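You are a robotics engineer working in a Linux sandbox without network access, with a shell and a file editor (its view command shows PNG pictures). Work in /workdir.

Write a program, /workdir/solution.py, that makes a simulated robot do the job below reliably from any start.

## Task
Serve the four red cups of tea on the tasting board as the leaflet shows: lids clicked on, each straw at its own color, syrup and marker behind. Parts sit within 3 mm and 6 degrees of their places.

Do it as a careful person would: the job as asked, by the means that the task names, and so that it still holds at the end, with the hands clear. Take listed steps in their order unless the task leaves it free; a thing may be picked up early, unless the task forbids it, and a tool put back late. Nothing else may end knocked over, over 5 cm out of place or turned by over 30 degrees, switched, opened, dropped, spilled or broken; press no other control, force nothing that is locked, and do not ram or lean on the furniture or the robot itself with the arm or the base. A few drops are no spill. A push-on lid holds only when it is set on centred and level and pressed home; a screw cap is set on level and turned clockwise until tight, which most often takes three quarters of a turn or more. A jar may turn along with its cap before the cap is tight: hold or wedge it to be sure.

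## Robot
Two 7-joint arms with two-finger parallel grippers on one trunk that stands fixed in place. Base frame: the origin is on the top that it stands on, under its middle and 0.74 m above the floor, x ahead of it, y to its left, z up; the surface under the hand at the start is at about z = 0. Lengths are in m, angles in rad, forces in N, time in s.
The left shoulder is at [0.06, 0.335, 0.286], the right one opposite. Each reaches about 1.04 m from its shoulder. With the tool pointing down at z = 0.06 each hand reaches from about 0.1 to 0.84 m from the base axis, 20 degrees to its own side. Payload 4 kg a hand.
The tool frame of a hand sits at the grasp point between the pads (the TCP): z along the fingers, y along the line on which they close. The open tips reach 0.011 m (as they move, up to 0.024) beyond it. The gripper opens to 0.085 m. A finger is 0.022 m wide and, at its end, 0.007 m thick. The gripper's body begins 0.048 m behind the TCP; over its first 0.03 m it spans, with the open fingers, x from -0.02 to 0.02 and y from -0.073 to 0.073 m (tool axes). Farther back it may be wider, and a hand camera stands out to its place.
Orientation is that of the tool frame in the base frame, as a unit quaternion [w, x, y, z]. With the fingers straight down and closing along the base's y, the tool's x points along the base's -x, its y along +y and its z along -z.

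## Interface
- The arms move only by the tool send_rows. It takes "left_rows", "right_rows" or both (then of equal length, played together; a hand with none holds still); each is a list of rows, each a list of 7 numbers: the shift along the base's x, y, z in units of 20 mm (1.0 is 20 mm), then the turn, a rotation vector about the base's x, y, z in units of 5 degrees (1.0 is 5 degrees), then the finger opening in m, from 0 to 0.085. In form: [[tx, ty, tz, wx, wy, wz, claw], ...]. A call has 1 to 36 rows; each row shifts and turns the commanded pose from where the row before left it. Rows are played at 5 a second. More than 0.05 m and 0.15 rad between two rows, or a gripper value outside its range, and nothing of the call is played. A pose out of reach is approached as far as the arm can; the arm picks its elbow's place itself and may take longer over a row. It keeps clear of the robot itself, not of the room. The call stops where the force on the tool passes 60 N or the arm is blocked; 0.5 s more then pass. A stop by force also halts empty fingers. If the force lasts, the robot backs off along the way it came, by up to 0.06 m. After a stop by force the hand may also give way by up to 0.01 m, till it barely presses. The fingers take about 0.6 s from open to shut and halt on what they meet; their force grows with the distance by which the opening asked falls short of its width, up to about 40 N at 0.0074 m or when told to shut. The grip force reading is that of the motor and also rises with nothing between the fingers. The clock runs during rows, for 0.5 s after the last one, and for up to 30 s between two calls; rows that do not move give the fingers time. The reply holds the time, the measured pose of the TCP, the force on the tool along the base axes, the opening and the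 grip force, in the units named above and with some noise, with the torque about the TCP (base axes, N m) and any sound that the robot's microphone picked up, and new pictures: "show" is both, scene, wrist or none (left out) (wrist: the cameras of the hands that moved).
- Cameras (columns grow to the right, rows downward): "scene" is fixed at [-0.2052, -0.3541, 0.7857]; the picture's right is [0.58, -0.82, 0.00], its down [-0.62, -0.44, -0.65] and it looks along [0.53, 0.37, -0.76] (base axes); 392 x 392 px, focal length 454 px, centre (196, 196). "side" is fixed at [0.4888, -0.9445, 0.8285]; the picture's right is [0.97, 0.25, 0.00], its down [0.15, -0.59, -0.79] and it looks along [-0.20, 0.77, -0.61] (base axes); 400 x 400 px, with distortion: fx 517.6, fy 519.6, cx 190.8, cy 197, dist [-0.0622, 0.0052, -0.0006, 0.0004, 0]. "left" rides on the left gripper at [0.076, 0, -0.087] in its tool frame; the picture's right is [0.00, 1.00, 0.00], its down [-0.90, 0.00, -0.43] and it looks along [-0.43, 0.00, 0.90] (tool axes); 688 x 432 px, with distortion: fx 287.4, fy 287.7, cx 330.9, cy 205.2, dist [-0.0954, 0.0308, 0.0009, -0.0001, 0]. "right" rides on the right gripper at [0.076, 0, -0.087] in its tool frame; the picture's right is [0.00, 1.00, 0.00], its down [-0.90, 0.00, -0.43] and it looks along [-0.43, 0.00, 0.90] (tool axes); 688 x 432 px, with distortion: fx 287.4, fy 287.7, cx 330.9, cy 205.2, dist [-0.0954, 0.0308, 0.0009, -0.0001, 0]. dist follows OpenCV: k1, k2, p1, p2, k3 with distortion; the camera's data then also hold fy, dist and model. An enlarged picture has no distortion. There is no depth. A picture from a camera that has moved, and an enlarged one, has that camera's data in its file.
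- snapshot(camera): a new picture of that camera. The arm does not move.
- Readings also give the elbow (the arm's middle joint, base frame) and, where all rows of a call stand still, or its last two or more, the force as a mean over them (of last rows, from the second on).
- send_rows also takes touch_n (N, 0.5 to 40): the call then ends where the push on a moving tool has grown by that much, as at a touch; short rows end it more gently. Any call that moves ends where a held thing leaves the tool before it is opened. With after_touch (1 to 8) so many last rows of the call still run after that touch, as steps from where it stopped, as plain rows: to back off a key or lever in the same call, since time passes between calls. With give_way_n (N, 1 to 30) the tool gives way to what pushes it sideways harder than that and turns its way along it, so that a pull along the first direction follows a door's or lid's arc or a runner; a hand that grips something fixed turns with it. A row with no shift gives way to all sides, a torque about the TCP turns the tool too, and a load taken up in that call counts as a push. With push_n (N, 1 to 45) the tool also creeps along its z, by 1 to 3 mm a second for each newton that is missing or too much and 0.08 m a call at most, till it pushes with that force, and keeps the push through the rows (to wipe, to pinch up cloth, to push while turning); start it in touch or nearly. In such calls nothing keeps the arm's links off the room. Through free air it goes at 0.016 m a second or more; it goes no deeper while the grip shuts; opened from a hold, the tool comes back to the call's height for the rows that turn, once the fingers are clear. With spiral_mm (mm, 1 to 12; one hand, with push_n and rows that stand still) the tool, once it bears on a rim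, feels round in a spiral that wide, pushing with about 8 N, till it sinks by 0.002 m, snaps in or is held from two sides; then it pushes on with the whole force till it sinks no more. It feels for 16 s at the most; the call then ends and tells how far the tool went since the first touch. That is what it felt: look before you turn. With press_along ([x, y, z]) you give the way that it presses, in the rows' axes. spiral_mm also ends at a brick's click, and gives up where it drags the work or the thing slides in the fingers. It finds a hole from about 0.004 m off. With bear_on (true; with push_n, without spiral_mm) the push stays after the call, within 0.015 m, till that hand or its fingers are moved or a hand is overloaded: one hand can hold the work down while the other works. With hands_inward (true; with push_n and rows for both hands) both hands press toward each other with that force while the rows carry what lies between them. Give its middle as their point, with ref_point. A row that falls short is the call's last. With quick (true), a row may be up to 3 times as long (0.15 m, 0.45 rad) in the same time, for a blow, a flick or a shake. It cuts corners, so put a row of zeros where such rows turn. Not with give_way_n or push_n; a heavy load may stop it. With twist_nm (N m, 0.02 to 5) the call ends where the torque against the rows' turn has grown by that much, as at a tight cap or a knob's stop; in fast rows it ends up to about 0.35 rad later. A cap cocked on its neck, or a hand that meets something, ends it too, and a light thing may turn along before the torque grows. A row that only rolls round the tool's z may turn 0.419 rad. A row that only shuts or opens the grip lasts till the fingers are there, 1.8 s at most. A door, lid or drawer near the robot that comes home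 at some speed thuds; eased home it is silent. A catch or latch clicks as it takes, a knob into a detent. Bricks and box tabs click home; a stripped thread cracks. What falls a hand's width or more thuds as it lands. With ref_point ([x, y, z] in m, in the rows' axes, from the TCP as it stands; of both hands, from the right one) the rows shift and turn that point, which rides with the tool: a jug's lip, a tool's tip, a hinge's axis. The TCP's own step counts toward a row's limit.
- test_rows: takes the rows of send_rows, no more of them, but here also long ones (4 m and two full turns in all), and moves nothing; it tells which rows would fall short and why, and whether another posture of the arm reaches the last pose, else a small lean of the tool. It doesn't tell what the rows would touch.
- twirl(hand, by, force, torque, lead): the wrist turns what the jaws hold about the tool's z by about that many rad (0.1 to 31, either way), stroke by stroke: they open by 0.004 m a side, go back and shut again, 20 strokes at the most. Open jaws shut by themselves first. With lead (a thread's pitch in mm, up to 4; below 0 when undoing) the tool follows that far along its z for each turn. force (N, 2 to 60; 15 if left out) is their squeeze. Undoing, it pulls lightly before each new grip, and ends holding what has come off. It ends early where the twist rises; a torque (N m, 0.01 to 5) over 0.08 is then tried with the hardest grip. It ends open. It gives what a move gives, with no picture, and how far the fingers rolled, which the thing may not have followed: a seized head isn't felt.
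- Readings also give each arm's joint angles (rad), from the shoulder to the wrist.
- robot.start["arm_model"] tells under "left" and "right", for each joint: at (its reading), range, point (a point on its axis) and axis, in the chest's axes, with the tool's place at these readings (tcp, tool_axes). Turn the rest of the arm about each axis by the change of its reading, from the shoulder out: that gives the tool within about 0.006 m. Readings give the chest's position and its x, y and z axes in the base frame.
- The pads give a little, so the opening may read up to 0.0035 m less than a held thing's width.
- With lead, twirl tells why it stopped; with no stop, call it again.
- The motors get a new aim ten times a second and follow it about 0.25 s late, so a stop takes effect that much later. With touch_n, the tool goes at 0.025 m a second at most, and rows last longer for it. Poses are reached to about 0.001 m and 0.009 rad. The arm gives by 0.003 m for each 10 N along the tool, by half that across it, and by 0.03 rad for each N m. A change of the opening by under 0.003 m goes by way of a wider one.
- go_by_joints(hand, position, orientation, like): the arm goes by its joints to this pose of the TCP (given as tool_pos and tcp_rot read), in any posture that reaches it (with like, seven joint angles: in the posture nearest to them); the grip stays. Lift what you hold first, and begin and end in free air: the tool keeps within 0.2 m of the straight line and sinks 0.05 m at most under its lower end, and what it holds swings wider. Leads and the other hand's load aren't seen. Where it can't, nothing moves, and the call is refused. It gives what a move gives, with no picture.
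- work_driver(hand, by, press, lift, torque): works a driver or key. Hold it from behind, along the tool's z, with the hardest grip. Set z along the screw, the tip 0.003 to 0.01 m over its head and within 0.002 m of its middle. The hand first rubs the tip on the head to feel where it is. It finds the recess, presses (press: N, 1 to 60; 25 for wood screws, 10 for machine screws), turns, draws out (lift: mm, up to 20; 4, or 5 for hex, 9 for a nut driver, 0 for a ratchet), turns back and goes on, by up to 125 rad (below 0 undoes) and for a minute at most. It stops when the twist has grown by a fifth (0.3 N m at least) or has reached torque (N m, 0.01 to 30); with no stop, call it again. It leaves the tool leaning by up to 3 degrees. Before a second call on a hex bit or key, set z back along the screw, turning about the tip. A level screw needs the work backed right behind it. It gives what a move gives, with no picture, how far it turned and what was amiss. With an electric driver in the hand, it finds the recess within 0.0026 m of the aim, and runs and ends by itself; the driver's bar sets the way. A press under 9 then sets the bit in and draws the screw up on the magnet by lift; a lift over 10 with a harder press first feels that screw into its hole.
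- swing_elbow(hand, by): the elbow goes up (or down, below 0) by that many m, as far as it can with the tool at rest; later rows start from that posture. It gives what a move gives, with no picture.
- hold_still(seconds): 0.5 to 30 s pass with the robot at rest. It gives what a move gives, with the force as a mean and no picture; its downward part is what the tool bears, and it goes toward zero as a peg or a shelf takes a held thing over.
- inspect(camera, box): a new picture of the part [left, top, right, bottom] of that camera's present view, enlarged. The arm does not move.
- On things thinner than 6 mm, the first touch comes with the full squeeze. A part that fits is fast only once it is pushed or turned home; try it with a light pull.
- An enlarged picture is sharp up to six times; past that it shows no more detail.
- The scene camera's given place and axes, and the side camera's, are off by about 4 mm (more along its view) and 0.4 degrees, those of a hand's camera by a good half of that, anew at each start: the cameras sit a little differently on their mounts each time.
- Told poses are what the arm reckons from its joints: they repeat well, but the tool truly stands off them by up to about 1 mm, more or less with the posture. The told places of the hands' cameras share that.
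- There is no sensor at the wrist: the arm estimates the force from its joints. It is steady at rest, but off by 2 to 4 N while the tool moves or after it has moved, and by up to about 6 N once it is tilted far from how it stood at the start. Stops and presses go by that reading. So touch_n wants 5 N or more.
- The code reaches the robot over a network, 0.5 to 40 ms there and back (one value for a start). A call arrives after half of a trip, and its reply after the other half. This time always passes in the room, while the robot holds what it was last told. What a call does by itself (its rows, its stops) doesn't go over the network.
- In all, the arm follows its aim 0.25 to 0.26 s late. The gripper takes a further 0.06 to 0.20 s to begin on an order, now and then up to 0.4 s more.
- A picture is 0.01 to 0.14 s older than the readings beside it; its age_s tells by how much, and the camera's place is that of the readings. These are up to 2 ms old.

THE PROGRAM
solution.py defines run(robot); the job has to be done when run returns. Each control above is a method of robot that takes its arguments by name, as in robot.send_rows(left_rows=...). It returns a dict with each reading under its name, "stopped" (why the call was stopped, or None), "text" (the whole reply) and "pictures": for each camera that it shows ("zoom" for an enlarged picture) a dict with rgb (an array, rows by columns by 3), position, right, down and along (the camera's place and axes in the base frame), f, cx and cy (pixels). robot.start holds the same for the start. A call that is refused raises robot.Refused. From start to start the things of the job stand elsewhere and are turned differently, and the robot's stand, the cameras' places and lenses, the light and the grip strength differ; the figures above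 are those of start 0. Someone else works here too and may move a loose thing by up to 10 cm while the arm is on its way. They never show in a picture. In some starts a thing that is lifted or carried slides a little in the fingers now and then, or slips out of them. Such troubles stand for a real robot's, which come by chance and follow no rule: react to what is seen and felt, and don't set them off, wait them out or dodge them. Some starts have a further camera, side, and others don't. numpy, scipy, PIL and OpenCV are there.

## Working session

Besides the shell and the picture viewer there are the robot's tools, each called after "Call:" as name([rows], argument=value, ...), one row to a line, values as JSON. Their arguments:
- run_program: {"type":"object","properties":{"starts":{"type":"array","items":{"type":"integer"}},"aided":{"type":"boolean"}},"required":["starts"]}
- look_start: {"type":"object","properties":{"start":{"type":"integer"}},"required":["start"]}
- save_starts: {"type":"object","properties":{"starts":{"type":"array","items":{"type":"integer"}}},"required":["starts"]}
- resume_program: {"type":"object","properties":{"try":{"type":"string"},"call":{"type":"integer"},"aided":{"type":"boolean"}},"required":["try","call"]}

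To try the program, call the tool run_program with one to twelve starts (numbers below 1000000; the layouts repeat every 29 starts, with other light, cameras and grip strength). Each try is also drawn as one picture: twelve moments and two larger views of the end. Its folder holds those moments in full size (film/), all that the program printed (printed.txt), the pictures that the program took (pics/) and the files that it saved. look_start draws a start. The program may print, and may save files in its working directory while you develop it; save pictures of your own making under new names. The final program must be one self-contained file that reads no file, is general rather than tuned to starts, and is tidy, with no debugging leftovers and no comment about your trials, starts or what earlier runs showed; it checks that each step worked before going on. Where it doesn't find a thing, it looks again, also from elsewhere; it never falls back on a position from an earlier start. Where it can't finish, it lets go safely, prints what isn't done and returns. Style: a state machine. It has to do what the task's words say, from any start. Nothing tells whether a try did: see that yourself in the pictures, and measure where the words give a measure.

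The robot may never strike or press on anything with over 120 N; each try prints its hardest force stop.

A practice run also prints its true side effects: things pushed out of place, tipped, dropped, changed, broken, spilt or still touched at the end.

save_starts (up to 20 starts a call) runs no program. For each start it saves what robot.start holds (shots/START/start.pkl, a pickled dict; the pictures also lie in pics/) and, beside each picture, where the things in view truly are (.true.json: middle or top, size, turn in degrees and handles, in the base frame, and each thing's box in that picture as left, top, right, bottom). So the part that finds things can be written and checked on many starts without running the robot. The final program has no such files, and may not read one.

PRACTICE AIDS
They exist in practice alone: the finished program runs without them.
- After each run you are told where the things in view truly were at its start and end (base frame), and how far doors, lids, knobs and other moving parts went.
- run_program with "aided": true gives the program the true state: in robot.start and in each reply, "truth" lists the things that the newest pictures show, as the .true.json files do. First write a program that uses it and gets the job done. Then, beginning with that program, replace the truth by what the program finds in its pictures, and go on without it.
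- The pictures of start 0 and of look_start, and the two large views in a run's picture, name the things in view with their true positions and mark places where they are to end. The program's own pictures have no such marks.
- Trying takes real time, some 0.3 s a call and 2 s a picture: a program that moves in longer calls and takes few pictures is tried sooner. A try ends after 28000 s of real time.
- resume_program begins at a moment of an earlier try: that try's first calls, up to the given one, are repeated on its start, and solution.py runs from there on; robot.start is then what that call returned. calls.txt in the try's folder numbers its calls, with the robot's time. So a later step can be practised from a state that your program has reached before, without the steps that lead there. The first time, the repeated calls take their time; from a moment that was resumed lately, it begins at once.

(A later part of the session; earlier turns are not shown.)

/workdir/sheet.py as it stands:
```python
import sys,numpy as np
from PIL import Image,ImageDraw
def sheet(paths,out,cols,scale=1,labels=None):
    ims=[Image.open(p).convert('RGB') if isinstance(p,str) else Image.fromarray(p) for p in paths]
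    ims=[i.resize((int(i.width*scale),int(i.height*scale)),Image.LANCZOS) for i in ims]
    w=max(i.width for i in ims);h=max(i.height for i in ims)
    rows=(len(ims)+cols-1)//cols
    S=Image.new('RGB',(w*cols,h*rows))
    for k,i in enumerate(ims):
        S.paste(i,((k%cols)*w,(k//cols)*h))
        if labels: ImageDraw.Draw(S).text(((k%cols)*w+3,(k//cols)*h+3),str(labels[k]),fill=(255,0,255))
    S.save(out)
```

```bash
cd /workdir && cat src/h_planner.py src/k_job.py
```

```text
# ---------------------------------------------------------------------------------------------
# Choosing hands, poses and routes
# ---------------------------------------------------------------------------------------------

PITCHES = (0.0, 0.15, 0.3, 0.42, 0.52)
YAWS = np.arange(24) * math.tau / 24
LOOK_AHEAD = 0.055


def pose_holding(hold, foot, yaw):
    """The pose in which a held part stands upright with its foot at this point."""
    pose = Pose(np.zeros(3), yaw, math.atan2(hold.axes[0, 2], -hold.axes[2, 2]))
    return pose.moved(foot - pose.carry(hold.foot))


def clearance(points, obstacles):
    middle = points.mean(0)
    reach = np.linalg.norm(points - middle, axis=1).max() + 0.03
    return min([0.03] + [obstacle.distance(points).min() for obstacle in obstacles
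                         if obstacle.could_touch(middle, reach)])


def crowding(gap):
    """The cost of passing something by this gap."""
    return math.inf if gap < 0.0015 else (max(0.02 - gap, 0) / 0.008) ** 2


class Plan(NamedTuple):
    cost: float
    arm: Arm
    part: Part
    seat: Seat
    hold: Body
    yaw: float


class Planner:
    """Keeps the hands off the things on the table, the mast and each other."""

    def __init__(self, scene, arms):
        self.scene, self.arms = scene, arms

    def other(self, arm):
        return self.arms[1 - self.arms.index(arm)]

    def robot_gap(self, arm, pose, hand, other_pose):
        """The gap of a hand and its forearm to the mast, both arms' stands and the other arm."""
        other = self.other(arm)
        elbow, wrist, _ = arm.posture(pose)
        other_elbow, other_wrist, _ = other.posture(other_pose)
        links = np.concatenate([np.linspace(elbow, wrist, 7), np.linspace(wrist, hand.mean(0), 4)])
        rods = [MAST, *POST, (other.shoulder, other_elbow, 0.07), (other_elbow, other_wrist, 0.07),
                (other_wrist, other_pose.pos, 0.1),
                *((at_height(a.shoulder, 0.0), a.shoulder, 0.053) for a in self.arms)]
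        return min(min(distance_to_rod(hand, *rod).min(),
                       distance_to_rod(links, *rod).min() - LINK_RADIUS) for rod in rods)

    def site_cost(self, arm, hold, foot, yaw, opening, obstacles, ahead):
        """The cost of having a part in hand at this place, and of looking at it from above."""
        pose = pose_holding(hold, foot, yaw)
        above = pose.moved(0.09 * UP + ahead * level(yaw))
        cost = arm.posture(pose)[2] + 0.5 * arm.posture(above)[2]
        if cost < math.inf:
            hand = pose.carry(hand_points(opening))
            cost += crowding(clearance(hand, obstacles))
        if cost < math.inf:
            cost += max(crowding(self.robot_gap(arm, p, p.carry(hand_points(opening)[::3]),
                                                self.other(arm).rest) - 0.003) for p in (pose, above))
        return cost

    def pick_yaws(self, arm, part, hold):
        """Costs and yaws for taking a part, the best first."""
        obstacles, ranked = self.scene.obstacles(part), []
        others = [p.body for p in self.scene.parts
                  if p is not part and apart(p.body.foot, part.body.foot) < 0.1]
        axis = np.linspace(part.body.at(0.03), part.body.at(part.kind.shape.height), 6)
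        for yaw in YAWS:
            cost = self.site_cost(arm, hold, part.body.foot, yaw, part.kind.opening, obstacles, 0.0)
            eye = pose_holding(hold, part.body.foot, yaw).carry(CAMERA_AT)
            ranked.append((cost + sum(2 * body.hides(axis, eye).mean() for body in others), yaw))
        return sorted(ranked)

    def place_yaws(self, arm, seat, hold, part):
        """Costs and yaws for seating a held part, the best first."""
        stack = [part, *(s.part for s in (seat.below, seat.below and seat.below.below) if s)]
        obstacles = self.scene.obstacles(*stack)
        foot = self.scene.target(seat).foot + seat.kind.home * UP
        return sorted((self.site_cost(arm, hold, foot, yaw, seat.kind.opening, obstacles, LOOK_AHEAD),
                       yaw) for yaw in YAWS)

    def next_plan(self, seats, parts, active):
        """The cheapest move out of the cheapest way to fill the seats."""
        options = {}
        for arm, pitch in itertools.product(self.arms, PITCHES):
            hold = seats[0].kind.hold(pitch)
            picks = [self.pick_yaws(arm, part, hold)[0] for part in parts]
            places = [self.place_yaws(arm, seat, hold, parts[0])[0] for seat in seats]
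            for (part, pick), (seat, place) in itertools.product(zip(parts, picks), zip(seats, places)):
                if part.label == seat.label:
                    cost = (pick[0] + place[0] + 2.5 * pitch + 0.4 * (arm is not active)
                            + apart(part.body.foot, self.scene.target(seat).foot))
                    if (part, seat) not in options or cost < options[part, seat].cost:
                        options[part, seat] = Plan(cost, arm, part, seat, hold, pick[1])
        ways = [[options[pair] for pair in zip(some_parts, some_seats) if pair in options]
                for some_parts in itertools.permutations(parts, min(len(parts), len(seats)))
                for some_seats in itertools.combinations(seats, len(some_parts))]
        way = min(ways, key=lambda plans: sum(min(plan.cost, 100) - 200 for plan in plans))
        plan = min(way, key=lambda plan: plan.cost + 3 * plan.part.setbacks, default=None)
        return plan if plan and plan.cost < math.inf else None

    def raised_clear(self, pose, points, obstacles, gap):
        """The pose, raised till these points of the tool have the gap to everything."""
        while clearance(pose.carry(points), obstacles) < gap and pose.pos[2] < 0.4:
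            pose = pose.moved(0.005 * UP)
        return pose

    def route(self, arm, goal, points, obstacles):
        """Legs that go up, across and down, no higher than the points of the tool need."""
        start, other_pose = arm.pose, self.other(arm).pose
        for z in np.arange(min(start.pos[2], goal.pos[2]), 0.47, 0.025):
            ends = start.lifted_to(min(z + 0.1, max(z, goal.pos[2]))), goal.lifted_to(z)
            sweep = arm.sweep(*ends)
            poses = arm.steps(sweep, 0.8)[1:-1]
            in_reach = [arm.posture(pose)[2] < math.inf for pose in poses]
            if in_reach == sorted(in_reach) and all(
                    clearance(pose.carry(points), obstacles) > 0.017
                    and self.robot_gap(arm, pose, pose.carry(points[::3]), other_pose) > 0.003
                    for pose in poses):
                legs = [arm.line(start, ends[0]), sweep, arm.line(ends[1], goal)]
                if arm.would_pass(legs):
                    return legs
        return None

    def vantages(self, arm, point, height, yaw):
        """Poses from which the camera sees the point from about this height and yaw, best first."""
        ranked = []
        offsets = [np.zeros(3)] + [distance * level(angle) for distance in (0.06, 0.13, 0.21, 0.3)
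                                   for angle in YAWS[::3]]
        for swing, pitch in itertools.product((0, 0.3, -0.3, 0.6, -0.6, 1.0, -1.0), (0.0, 0.15, 0.3)):
            turn = Pose(np.zeros(3), yaw + swing, pitch)
            sight = turn.axes @ (-0.3, 0.0, 0.954)
            for offset in offsets:
                eye = at_height(point + offset, height)
                pose = turn.moved(eye - turn.carry(CAMERA_AT))
                cost = (abs(swing) + 0.5 * pitch + 3 * np.linalg.norm(offset)
                        + 8 * np.sum((unit(point - eye) - sight) ** 2))
                ranked.append((cost + 3 * arm.posture(pose)[2], pose))
        other_pose, hand = self.other(arm).pose, hand_points(FULLY_OPEN)[::3]
        return (pose for cost, pose in sorted(ranked, key=lambda pair: pair[0])
                if cost < math.inf and self.robot_gap(arm, pose, pose.carry(hand), other_pose) > 0.03)


# ---------------------------------------------------------------------------------------------
# The state machine
# ---------------------------------------------------------------------------------------------

class State(enum.Enum):
    SURVEY = enum.auto()
    CHOOSE = enum.auto()
    APPROACH = enum.auto()
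    SEARCH = enum.auto()
    GRASP = enum.auto()
    CARRY = enum.auto()
    AIM = enum.auto()
    INSERT = enum.auto()
    RELEASE = enum.auto()
    RECOVER = enum.auto()
    REVIEW = enum.auto()
    FINISH = enum.auto()
    DONE = enum.auto()


class Job:
    """Each state is a method of the same name that returns the next state."""

    def __init__(self, robot):
        self.robot = robot
        self.arms = [Arm(robot, "right"), Arm(robot, "left")]
        self.arm = None
        self.scene = Scene()
        self.planner = Planner(self.scene, self.arms)
        self.plan = self.hold = self.place_yaw = None
        self.setbacks = self.misses = 0

    def run(self):
        state = State.SURVEY
        while state is not State.DONE:
            try:
                state = getattr(self, state.name.lower())()
            except (Setback, self.robot.Refused) as setback:
                print(f"{state.name.lower()}: {setback}")
                self.setbacks += 1
                if state is State.FINISH:
                    return
                state = State.RECOVER if self.setbacks < 30 else State.FINISH

    # ----- moving and looking -----

    @property
    def held(self):
        """The held part in the base frame."""
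        return self.hold and self.hold.carried(self.arm.pos, self.arm.axes)

    def tool_points(self):
        points = hand_points(self.arm.opening if self.hold is None else self.plan.part.kind.width)
        return points if self.hold is None else np.concatenate([points, self.hold.surface()])

    def obstacles(self):
        return self.scene.obstacles(*([self.plan.part] if self.hold else []))

    def travel(self, goals):
        """Go to the first of the goals that a route leads to, and return it."""
        for goal in itertools.islice(goals, 6):
            legs = self.planner.route(self.arm, goal, self.tool_points(), self.obstacles())
            if legs:
                self.arm.go(legs, 0.6 if self.hold else 1.0)
                return goal
        raise Setback(f"the {self.arm.side} arm has no way there")

    def rest(self, arm):
        self.arm = arm
        if np.linalg.norm(arm.pos - arm.rest.pos) > 0.02:
            self.travel([arm.rest])

    def use(self, arm):
        """Work with this arm from now on; the other one waits at its side."""
        self.rest(self.planner.other(arm))
        self.arm = arm

    def view_from(self, point, height, yaw):
        if not self.hold:
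            self.arm.opening = FULLY_OPEN
        self.travel(self.planner.vantages(self.arm, point, height, yaw))
        return self.arm.look()

    def arm_for(self, point):
        return min(self.arms, key=lambda arm: abs(apart(point, arm.shoulder) - 0.4)
                   + 0.12 * (arm is not self.arm))

    def find_board(self):
        """Look for the board from above till it shows; returns the views."""
        views = []
        spots = [np.array([0.28, y, 0.0]) for y in (-0.15, 0.1, -0.4)]
        for spot in ([self.scene.board.foot] if self.scene.board else []) + spots:
            views.append(self.view_from(spot, 0.45, 0.0))
            if self.scene.track_board(views[-1:], self.held):
                return views
        raise Setback("the board is nowhere to be seen")

    # ----- states -----

    def survey(self):
        """Calibrate both cameras on the board and find every part."""
        views = []
        for arm in self.arms:
            self.use(arm)
            if self.scene.board is None:
                views += self.find_board()
            rings, side = self.scene.board.foot, np.array([0.0, arm.sign, 0.0])
            views.append(self.view_from(rings + 0.2 * side + (0.08, 0, 0), 0.44, 0.0))
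            close = [self.view_from(rings + shift * side + (ahead, 0, 0), 0.31, arm.sign * yaw)
                     for ahead, shift, yaw in ((0.06, 0.05, 0.0), (0.0, 0.02, 1.57), (-0.03, 0.07, 3.0))]
            if not (self.scene.calibrate(arm, close) and self.scene.track_board(close)):
                self.scene.board = None
                raise Setback("the views of the board don't agree")
            views += close
        more = [(rings + (ahead, aside, 0), yaw) for yaw in (0.0, 1.57)
                for ahead, aside in ((0.17, -0.2), (-0.05, -0.3), (-0.05, 0.25), (0.17, 0.1))]
        while missing := self.scene.take_stock(views):
            if not more:
                print("not found:", ", ".join(kind.name for kind in missing))
                break
            spot, yaw = more.pop(0)
            self.use(self.arm_for(spot))
            views.append(self.view_from(spot, 0.33, self.arm.sign * yaw))
        return State.CHOOSE

    def choose(self):
        """Take up the first step of the leaflet that is not done."""
        for kind in LEAFLET_ORDER:
            seats = [seat for seat in self.scene.seats if seat.kind is kind and not seat.part
                     and (not seat.below or seat.below.part)]
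            parts = [part for part in self.scene.free_parts(kind) if part.setbacks < 8]
            self.plan = seats and parts and self.planner.next_plan(seats, parts, self.arm)
            if self.plan:
                self.use(self.plan.arm)
                return State.APPROACH
        return State.REVIEW

    def grasp_pose(self):
        return pose_holding(self.plan.hold, self.plan.part.body.foot, self.plan.yaw)

    def see_part(self, views, leeway):
        """Refit the planned part.  False if it isn't there."""
        part = self.plan.part
        seen = self.scene.sight(part.kind, part.body, views, leeway, [part])
        if seen.support > 0.35:
            part.body = seen.body
        return seen.support > 0.35

    def approach(self):
        """Hover over the part and look at it."""
        part, arm = self.plan.part, self.arm
        arm.opening = part.kind.opening
        hovers = {}
        for cost, yaw in self.planner.pick_yaws(arm, part, self.plan.hold)[:6]:
            pose = pose_holding(self.plan.hold, part.body.foot, yaw)
            if cost < math.inf:
                pose = pose.moved((part.kind.shape.height - part.kind.tips + 0.025) * UP)
                hovers[self.planner.raised_clear(pose, self.tool_points(), self.obstacles(), 0.02)] = yaw
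        self.plan = self.plan._replace(yaw=hovers[self.travel(hovers)])
        self.views = [arm.look(part.body, 0.016)]
        return State.GRASP if self.see_part(self.views, 0.004) else State.SEARCH

    def search(self):
        """Look for a part that isn't where it was, from more and more sides."""
        part, views = self.plan.part, []
        others = [p for p in self.scene.parts if p is not part and p.kind is part.kind]
        self.rise()
        for turn in (0.0, 1.5, 3.0):
            views.append(self.view_from(part.body.foot, 0.3, self.plan.yaw + self.arm.sign * turn))
            self.scene.track_board(views[-1:])
            found = [new for new in self.scene.candidates(part.kind, views, 4, part.body.foot)
                     if (new.label == part.label or part.kind is CUPS)
                     and all(apart(new.body.foot, p.body.foot) > 0.02 for p in others)]
            if found:
                part.body = min(found, key=lambda new: apart(new.body.foot, part.body.foot)).body
                part.setbacks += 1
                return State.CHOOSE
        part.setbacks += 4
        raise Setback(f"a {part.kind.name} is lost")

    def grasp(self):
        """Go down round the part, look once more, grip it and lift it."""
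        part, kind, arm = self.plan.part, self.plan.part.kind, self.arm
        goal = self.grasp_pose()
        arm.settle(goal.lifted_to(arm.pos[2]), tolerance=0.0008)
        if arm.lower(arm.pos[2] - goal.pos[2] - 0.001):
            raise Setback(f"the fingers met something on their way round the {kind.name}")
        self.views.append(arm.look(part.body))
        if not (self.see_part(self.views[-1:], 0.001) and self.see_part(self.views, 0.001)):
            return State.SEARCH
        arm.settle(self.grasp_pose(), tolerance=0.0006)
        arm.grip(kind.squeeze)
        if abs(arm.width - kind.width) > 0.003:
            raise Setback(f"the fingers closed to {arm.width} m on the {kind.name}")
        hold = part.body.relative_to(arm.pos, arm.axes)
        self.hold = Body(PINCHED_CUP if kind is CUPS else kind.shape,
                         hold.foot - (0, hold.at(kind.tips)[1], 0), hold.axes)
        self.misses = 0
        arm.shift(0.035 * UP, 0.008)
        return State.CARRY

    def check_grip(self):
        kind = self.plan.part.kind
        if self.arm.width < (kind.width + kind.squeeze) / 2:
            raise Setback(f"the {kind.name} has left the fingers")

    def carry(self):
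        """Bring the part to where the camera sees both it and its place."""
        seat, stands = self.plan.seat, {}
        foot = self.scene.target(seat).foot + (seat.kind.entry + 0.025) * UP
        for cost, yaw in self.planner.place_yaws(self.arm, seat, self.hold, self.plan.part)[:6]:
            if cost < math.inf:
                pose = pose_holding(self.hold, foot, yaw)
                for _ in range(4):
                    pose = self.planner.raised_clear(pose, self.tool_points(), self.obstacles(), 0.02)
                    pose = pose.moved(LOOK_AHEAD / 4 * level(yaw))
                stands[self.planner.raised_clear(pose, self.tool_points(), self.obstacles(), 0.02)] = yaw
        self.place_yaw = stands[self.travel(stands)]
        self.check_grip()
        return State.AIM

    def see_held(self):
        """Measure how the part sits in the fingers."""
        arm, held = self.arm, self.held
        view = arm.look(held, 0.012)
        pivot = held.at(self.plan.part.kind.tips + 0.008)
        kept, slid = (fit(held, [view], freedoms(shift, turn, arm.axes), pivot) for shift, turn in (
            ((0.0004, 0.0004, 0.0004), (0.004, 0.004, 0)), ((0.002, 0.0004, 0.004), (0.004, 0.08, 0))))
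        seen = slid if slid.support > kept.support + 0.04 else kept
        if seen.support < 0.3:
            raise Setback(f"the {self.plan.part.kind.name} can't be made out in the fingers")
        self.hold = seen.body.relative_to(arm.pos, arm.axes)

    def aim(self):
        """Measure the part in the fingers and its place, with one camera from one pose."""
        seat, scene, arm = self.plan.seat, self.scene, self.arm
        expected, pitch = scene.target(seat).foot, arm.pose.pitch
        if not scene.track_board([arm.look()], self.held):
            self.find_board()
            return State.CARRY
        self.see_held()
        if (apart(scene.target(seat).foot, expected) > 0.008
                or abs(pose_holding(self.hold, expected, 0.0).pitch - pitch) > 0.1):
            return State.CARRY
        target = scene.target(seat)
        stack = [seat.below.part] if seat.below else []
        seen = fit(target, [arm.look(target)], freedoms((0.002, 0.002, 0.0007)),
                   blockers=[*scene.blockers(self.plan.part, *stack), self.held])
        if seen.support < 0.35:
            raise Setback(f"the place for {seat.name} can't be made out")
        self.goal = seen.body.foot
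        return State.INSERT

    def insert(self):
        """Line the part up, lower it till it touches, and press a lid home."""
        seat, kind, arm = self.plan.seat, self.plan.seat.kind, self.arm
        over = pose_holding(self.hold, self.goal + (kind.entry + 0.006) * UP, self.place_yaw)
        arm.go([arm.line(arm.pose, over.lifted_to(arm.pos[2]))], 0.5)
        if arm.lower(arm.pos[2] - over.pos[2]):
            raise Setback(f"{seat.name} met something on its way down")
        arm.settle(over, self.hold.foot)
        arm.lower(self.held.foot[2] - self.goal[2] - kind.home + 0.005, 0.003)
        self.check_grip()
        short = self.held.foot[2] - self.goal[2] - kind.home
        if short > 0.003 + (kind.entry - kind.home) / 4:
            raise Setback(f"{seat.name} stopped {short:.4f} m short")
        if kind is LIDS and not self.press_home():
            raise Setback(f"{seat.name} did not click")
        return State.RELEASE

    def press_home(self):
        """Press a little harder each time till the lid is heard to click."""
        clicked = False
        for _ in range(12):
            clicked = clicked or "snap" in self.arm.report
            if self.arm.force[2] > (16 if clicked else 28):
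                break
            self.arm.send(self.arm.straight(-0.0012 * UP, 0.0012))
        return clicked or "snap" in self.arm.report

    def rise(self):
        """Go straight up till the hand, and what it holds, is clear of everything."""
        pose = self.arm.pose
        clear = self.planner.raised_clear(pose, self.tool_points(), self.obstacles(), 0.02)
        self.arm.shift(max(clear.pos[2] - pose.pos[2], 0.02) * UP)

    def release(self):
        """Let go, draw back and see how the part sits."""
        seat, part, arm = self.plan.seat, self.plan.part, self.arm
        part.body = Body(part.kind.shape, self.goal + part.kind.home * UP)
        arm.shift(max(arm.force[2] - 3, 0) / 3300 * UP)
        arm.grip(part.kind.opening)
        self.hold, seat.part = None, part
        self.rise()
        seen = fit(part.body, [arm.look(part.body)], freedoms((0.0015, 0.0015, 0.001), (0.03, 0.03, 0)),
                   blockers=self.scene.blockers(part))
        if seen.support > 0.35:
            part.body = seen.body
        return State.CHOOSE

    def recover(self):
        """Get clear after a setback, then try again with or without the part in hand."""
        if not self.scene.seats:
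            return State.SURVEY
        if not self.plan:
            return State.CHOOSE
        part, kind = self.plan.part, self.plan.part.kind
        if self.hold and self.arm.width > (kind.width + kind.squeeze) / 2:
            self.misses += 1
            self.rise()
            return State.CARRY if self.misses < 4 else State.FINISH
        if self.hold:
            part.body = Body(kind.shape, at_height(self.held.foot, kind.rest))
        self.hold = None
        self.arm.grip(kind.opening)
        return State.SEARCH

    def review(self):
        return State.FINISH

    def finish(self):
        """Take the hands away and say what is not done."""
        for seat in self.scene.seats:
            if not seat.part:
                print(f"not done: {seat.name}")
        self.rise()
        self.rest(self.arm)
        return State.DONE


def run(robot):
    Job(robot).run()
```

```bash
cd /workdir && cat src/z_debug.py rl.sh dv.py off.py && ls runs && ./rl.sh 014_start0 2053 2110 220
```

```text
# ---- debug ----
import pickle, time, traceback
_log = open('log.txt', 'w'); _G = {'truth': {}, 'n': 0, 'clock': 0, 'job': None, 'views': [], 'state': ''}
def L(*a): _print(f"{_G['clock']:6.1f}", *a, file=_log, flush=True)
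def _mm(v): return np.round(np.asarray(v, float) * 1000, 1).tolist()
_print = print
def print(*a): _print(*a); L('!!', *a)
class _Robot:
    def __init__(s, r): s.r = r; s.start = r.start; s.Refused = r.Refused; s.note(r.start)
    def note(s, rep):
        _G['clock'] = rep.get('clock', _G['clock'])
        if rep.get('truth'): _G['truth'] = rep['truth']
    def __getattr__(s, name):
        def call(**k):
            _G['n'] += 1
            rep = getattr(s.r, name)(**k); s.note(rep)
            if name == 'test_rows':
                if 'fall short' in rep['text']: L('   test:', rep['text'][:200].replace('\n', ' | '))
                return rep
            extra = [l for l in rep['text'].split('\n') if not l.startswith(('clock', 'left', 'right', 'chest'))]
            a = _G['job'].arm if _G['job'] else None
            if name == 'send_rows' and a is not None:
                sd = a.side; rows = k[sd + '_rows']
                L(f"   #{_G['n']} {sd[0]} {len(rows)}r", _mm(rep[sd + '_tool_pos']), 'F', rep[sd + '_contact_force'], 'w', rep[sd + '_width'], rep[sd + '_grip_force'], 'el', round(rep[sd + '_elbow'][2], 2), {x: k[x] for x in k if 'rows' not in x} or '', ' | '.join(extra).replace('the force on the tool changed by as much as was asked', 'TOUCH').replace("; the commanded pose now lies on the row's line as far along as the tool got", '')[:200])
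            return rep
        return call
def _near(body):
    name = {CUP: 'sample cup', PINCHED_CUP: 'sample cup', LID: 'cup lid', STRAW: 'straw', BOTTLE: 'bottle', MARKER: 'marker', BOARD: 'board'}.get(body.shape)
    c = body.at(body.shape.height / 2)
    ts = [t for t in _G['truth'] or [] if name and name in t['name']]
    if not ts: return ''
    t = min(ts, key=lambda t: np.linalg.norm(t['centre'] - c))
    return f"true {_mm(t['centre'])} tilt {t['tilt']} err {_mm(c - t['centre'])}"
_names = {CUP: 'cup', PINCHED_CUP: 'pcup', LID: 'lid', STRAW: 'straw', BOTTLE: 'bottle', MARKER: 'marker', BOARD: 'board', RING: 'ring', BIG_HOLE: 'big', SMALL_HOLE: 'small'}
_fit = fit
def fit(body, views, freedom, pivot=None, blockers=()):
    r = _fit(body, views, freedom, pivot, blockers)
    if _G['state'] not in ('survey',):
        L('   fit', _names[body.shape], [v.n for v in views], round(float(r.support), 2), _mm(r.body.foot), 'd', _mm(r.body.foot - body.foot), 'lean', np.round(np.degrees(r.body.axes[:2, 2]), 1).tolist(), _near(r.body))
        _G['fits'].append((_G['state'], _names[body.shape], [v.n for v in views], r.body.foot, r.body.axes, r.support, body.foot, body.axes))
    return r
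_G['fits'] = []
_vinit = View.__init__
def _vi(self, picture, arm):
    _vinit(self, picture, arm); self.n = len(_G['views'])
    p = {k: v for k, v in picture.items() if k != 'rgb'}
    _G['views'].append(dict(pic=p, png=cv2.imencode('.png', picture['rgb'])[1], side=arm.side, pos=arm.pos, axes=arm.axes, width=arm.width, truth=_G['truth'], state=_G['state'], call=_G['n']))
View.__init__ = _vi
def _wrap(name):
    f = getattr(Job, name)
    def g(self):
        _G['state'] = name; p = self.plan
        L(name.upper(), *([p.seat.name, p.arm.side, 'cost', round(p.cost, 1), 'yaw', round(p.yaw, 2), 'pitch', round(pose_holding(p.hold, UP, 0).pitch, 2), _mm(p.part.body.foot)] if name == 'approach' else []))
        r = f(self)
        if name == 'survey':
            for a in self.arms: L('   fix', a.side, _mm(a.camera_fix), a.colour_gains.round(2))
            for q in self.scene.parts: L('   part', q.kind.name, q.label, _mm(q.body.foot))
        return r
    setattr(Job, name, g)
for _s in State:
    if _s is not State.DONE: _wrap(_s.name.lower())
def run(robot):
    robot = _Robot(robot); job = _G['job'] = Job(robot); t = time.process_time()
    try: job.run()
    except Exception: L(traceback.format_exc()); _print(traceback.format_exc()[-600:])
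    _print('calls', _G['n'], 'views', len(_G['views']), 'clock', _G['clock'], 'cpu', round(time.process_time() - t), 'setbacks', job.setbacks)
    pickle.dump(dict(views=_G['views'], fits=_G['fits'], fix={a.side: a.camera_fix for a in job.arms}, gains={a.side: a.colour_gains for a in job.arms}), open('dump.pkl', 'wb'))
#!/bin/bash
# rl.sh RUN from to : part of a run's log
sed -n "${2:-1},${3:-80}p" /workdir/runs/$1/log.txt | tr -d ',' | sed 's/  */ /g; s/the force on the tool changed by as much as was asked/TOUCH/' | cut -c1-${4:-200}
# dv.py RUN cols scale view[:fitindex]... : pictures of a run with the fitted outlines
from off import *
import sys
D=Dump(sys.argv[1]); ims=[]
for a in sys.argv[4:]:
    n,*k=a.split(':'); v=D.view(int(n)); b=D.bodies(int(n))
    ims.append(draw(v,[] if k==['x'] else [b[int(k[0])]] if k else b[-1:],mask=False))
sheet(ims,'a.png',int(sys.argv[2]),float(sys.argv[3]),sys.argv[4:])
import pickle, numpy as np, cv2, types
import sol
from sol import *
from sheet import sheet
def fake(fix=None,gains=None):
    return types.SimpleNamespace(camera_fix=np.zeros(6) if fix is None else fix, colour_gains=np.ones(3) if gains is None else gains)
def mkview(pic,arm,pos,axes,width):
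    arm.pos,arm.axes,arm.width=np.array(pos),axes,width
    return View(pic,arm)
def old(run,name,arm,side='left'):
    d=pickle.load(open(f'runs/{run}/{name}.pkl','rb')); r=d[2]; w,x,y,z=r[side+'_tcp_rot']
    return mkview(d[0],arm,r[side+'_tool_pos'],Rotation.from_quat([x,y,z,w]).as_matrix(),r[side+'_width']),d[1]
def draw(view,bodies,blockers=(),up=1,crop=None,mask=True):
    im=view.rgb.copy()
    if mask: im[...,1]=np.where(view.clear>0,im[...,1],im[...,1]*0.7+50)
    im=cv2.resize(im.astype(np.uint8),None,fx=up,fy=up,interpolation=cv2.INTER_CUBIC)
    allp=[]
    for b in bodies:
        e=Edges(b,view,blockers)
        for p in e.pixels: cv2.circle(im,tuple(np.round(((p+0.5)*up-0.5)*16).astype(int).tolist()),14,(255,0,255),-1,cv2.LINE_AA,4)
        allp.append(view.lens.project(b.at(b.shape.height/2)))
    if crop:
        c=(np.mean(allp,0)*up).astype(int); im=cv2.getRectSubPix(im,(crop,crop),(float(c[0]),float(c[1])))
    return im
def mm(v): return np.round(np.asarray(v)*1000,2)
SH={'cup':CUP,'pcup':PINCHED_CUP,'lid':LID,'straw':STRAW,'bottle':BOTTLE,'marker':MARKER,'board':BOARD,'ring':RING,'big':BIG_HOLE,'small':SMALL_HOLE}
class Dump:
    def __init__(s,run):
        s.d=pickle.load(open(f'runs/{run}/dump.pkl','rb')); s.arms={k:fake(s.d['fix'][k],s.d['gains'][k]) for k in s.d['fix']}
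        s.fits=s.d['fits']
    def view(s,n):
        x=s.d['views'][n]; p=dict(x['pic'],rgb=cv2.imdecode(x['png'],1))
        v=mkview(p,s.arms[x['side']],x['pos'],x['axes'],x['width']); v.truth=x['truth']; v.state=x['state']; v.n=n; v.side=x['side']; return v
    def bodies(s,n): return [Body(SH[f[1]],f[3],f[4]) for f in s.fits if n in f[2]]
003_start5
004_start0
005_start0
006_start0
007_start0
008_start0
009_start0
010_start0
010_start12
010_start5
011_start0
012_start0
013_start0
014_start0
2300.6 APPROACH the syrup bottle left cost 0.7 yaw 0.52 pitch 0.0 [241.4 -294.5 -2.1]
2304.1 #1565 l 9r [241.4 -294.5 122.4] F [1.4 0.1 -1.4] w 0.0421 0.1 el 0.45 
2304.1 fit bottle [481] 0.86 [240.1 -292.0 -1.5] d [-1.3 2.5 0.6] lean [0.0 0.0] true [239.0 -292.0 38.0] tilt 0 err [1.1 -0.0 -1.5]
2304.1 GRASP
2305.3 #1567 l 3r [240.1 -292.2 122.4] F [1.2 0.1 -0.8] w 0.0421 0.0 el 0.45 
2306.5 #1568 l 3r [240.2 -291.7 122.7] F [1.0 -0.4 0.0] w 0.0421 0.1 el 0.46 
2309.6 #1569 l 13r [240.2 -291.9 63.4] F [-0.3 0.2 -0.2] w 0.0421 0.1 el 0.43 {'touch_n': 6} 
2309.6 fit bottle [482] 0.83 [239.8 -292.4 -1.1] d [-0.4 -0.4 0.4] lean [0.0 0.0] true [239.0 -292.0 38.0] tilt 0 err [0.8 -0.4 -1.1]
2309.6 fit bottle [482 481] 0.84 [240.0 -292.2 -1.4] d [0.3 0.3 -0.3] lean [0.0 0.0] true [239.0 -292.0 38.0] tilt 0 err [1.0 -0.2 -1.4]
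2311.2 #1571 l 1r [240.2 -291.9 63.3] F [-0.2 0.2 0.0] w 0.0281 30.8 el 0.43 
2312.9 #1572 l 6r [240.0 -291.6 98.4] F [1.7 0.3 -1.1] w 0.0281 31.1 el 0.44 
2312.9 CARRY
2318.2 #1574 l 23r [320.6 80.0 122.2] F [0.2 -0.4 0.0] w 0.0281 30.9 el 0.54 
2318.2 AIM
2318.2 fit board [483] 0.67 [197.7 4.4 31.9] d [0.1 0.0 -0.1] lean [0.0 0.0] true [223.0 5.0 16.0] tilt 0 err [-25.3 -0.6 16.0]
2318.2 fit bottle [484] 0.8 [319.1 80.6 57.8] d [-1.0 0.2 0.3] lean [0.4 -0.3] true [319.0 80.0 97.0] tilt 0 err [0.4 0.4 -1.2]
2318.2 fit bottle [484] 0.83 [319.2 80.6 58.2] d [-0.9 0.2 0.7] lean [-0.0 -0.3] true [319.0 80.0 97.0] tilt 0 err [0.2 0.4 -0.8]
2318.2 fit big [485] 0.28 [264.8 80.4 32.0] d [-0.1 0.3 0.0] lean [0.0 0.0] 
2318.2 !! aim: the place for the syrup bottle can't be made out
2318.2 RECOVER
2319.6 #1578 l 3r [319.7 79.8 142.1] F [0.2 -0.3 -0.3] w 0.0281 31.0 el 0.55 
2319.6 CARRY
2321.4 #1580 l 6r [320.1 94.2 120.9] F [1.2 -0.4 0.8] w 0.0281 31.2 el 0.56 
2321.4 AIM
2321.4 fit board [486] 0.58 [198.2 4.7 31.6] d [0.5 0.3 -0.4] lean [0.0 0.0] true [223.0 5.0 16.0] tilt 0 err [-24.8 -0.3 15.7]
2321.4 fit board [486] 0.03 [316.8 209.9 32.1] d [3.0 -0.5 0.1] lean [0.0 0.0] true [223.0 5.0 16.0] tilt 0 err [93.8 204.9 16.2]
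2321.4 fit board [486] 0.0 [313.4 208.9 32.1] d [1.7 -0.6 0.1] lean [0.0 0.0] true [223.0 5.0 16.0] tilt 0 err [90.4 203.9 16.1]
2325.1 #1583 l 14r [243.8 4.3 344.3] F [0.6 -0.4 -0.5] w 0.0281 31.1 el 0.58 
2325.1 fit board [487] 0.74 [197.8 4.3 31.9] d [0.1 -0.1 -0.1] lean [0.0 0.0] true [223.0 5.0 16.0] tilt 0 err [-25.2 -0.7 15.9]
2325.1 CARRY
2328.3 #1586 l 12r [319.1 94.6 121.5] F [0.0 -0.7 -0.3] w 0.0281 31.6 el 0.57 
2328.3 AIM
2328.3 fit board [488] 0.58 [198.0 4.4 31.7] d [0.2 0.1 -0.3] lean [0.0 0.0] true [223.0 5.0 16.0] tilt 0 err [-25.0 -0.6 15.7]
2328.3 fit board [488] 0.03 [313.6 212.4 32.1] d [1.4 0.8 0.1] lean [0.0 0.0] true [223.0 5.0 16.0] tilt 0 err [90.6 207.4 16.1]
2328.3 fit board [488] 0.04 [317.1 211.8 32.1] d [2.9 -0.6 0.1] lean [0.0 0.0] true [223.0 5.0 16.0] tilt 0 err [94.1 206.8 16.2]
2331.9 #1589 l 14r [244.6 4.2 345.1] F [0.6 0.9 -0.4] w 0.0281 31.1 el 0.59 
2331.9 fit board [489] 0.74 [197.1 4.3 31.8] d [-0.7 -0.0 -0.2] lean [0.0 0.0] true [223.0 5.0 16.0] tilt 0 err [-25.9 -0.7 15.8]
2331.9 CARRY
2335.1 #1592 l 12r [318.6 94.9 120.6] F [0.4 -1.3 -0.4] w 0.0281 31.5 el 0.57 
2335.1 AIM
2335.1 fit board [490] 0.59 [198.0 4.6 32.0] d [0.9 0.3 -0.0] lean [0.0 0.0] true [223.0 5.0 16.0] tilt 0 err [-25.0 -0.4 16.0]
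2335.1 fit board [490] 0.02 [313.4 209.9 32.1] d [1.6 -0.4 0.1] lean [0.0 0.0] true [223.0 5.0 16.0] tilt 0 err [90.4 204.9 16.1]
2335.1 fit board [490] 0.0 [311.0 209.1 32.0] d [1.3 -0.5 0.0] lean [0.0 0.0] true [223.0 5.0 16.0] tilt 0 err [88.0 204.1 16.1]
2338.7 #1595 l 14r [244.5 3.5 344.5] F [0.1 -1.2 -1.1] w 0.0281 31.1 el 0.59 
2338.7 fit board [491] 0.73 [197.9 4.5 31.7] d [0.8 0.2 -0.3] lean [0.0 0.0] true [223.0 5.0 16.0] tilt 0 err [-25.1 -0.5 15.8]
2338.7 CARRY
2341.8 #1598 l 12r [319.0 94.8 121.1] F [0.4 -0.7 -0.3] w 0.0281 31.0 el 0.57 
2341.8 AIM
2341.8 fit board [492] 0.6 [197.8 4.4 31.9] d [-0.0 -0.1 -0.1] lean [0.0 0.0] true [223.0 5.0 16.0] tilt 0 err [-25.2 -0.6 16.0]
2341.8 fit board [492] 0.03 [317.1 210.3 32.1] d [3.3 -0.0 0.1] lean [0.0 0.0] true [223.0 5.0 16.0] tilt 0 err [94.1 205.3 16.2]
2341.8 fit board [492] 0.02 [311.5 210.8 32.1] d [-0.3 1.3 0.1] lean [0.0 0.0] true [223.0 5.0 16.0] tilt 0 err [88.5 205.8 16.1]
2345.5 #1601 l 14r [244.9 4.8 344.2] F [0.5 0.3 -0.3] w 0.0281 31.3 el 0.59 
2345.5 fit board [493] 0.73 [197.8 4.5 31.8] d [-0.0 0.0 -0.2] lean [0.0 0.0] true [223.0 5.0 16.0] tilt 0 err [-25.2 -0.5 15.8]
2345.5 CARRY
2348.6 #1604 l 12r [319.6 94.1 121.4] F [0.2 0.2 0.4] w 0.0281 31.4 el 0.58 
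2348.6 AIM
2348.6 fit board [494] 0.58 [198.2 4.7 31.8] d [0.4 0.1 -0.2] lean [0.0 0.0] true [223.0 5.0 16.0] tilt 0 err [-24.8 -0.3 15.8]
2348.6 fit board [494] 0.03 [315.9 212.4 32.0] d [1.6 -0.1 0.0] lean [0.0 0.0] true [223.0 5.0 16.0] tilt 0 err [92.9 207.4 16.1]
```

```bash
cd /workdir && python3 dv.py 014_start0 2 1.0 483:0 485 484 486:0
```

```text
(no output)
```

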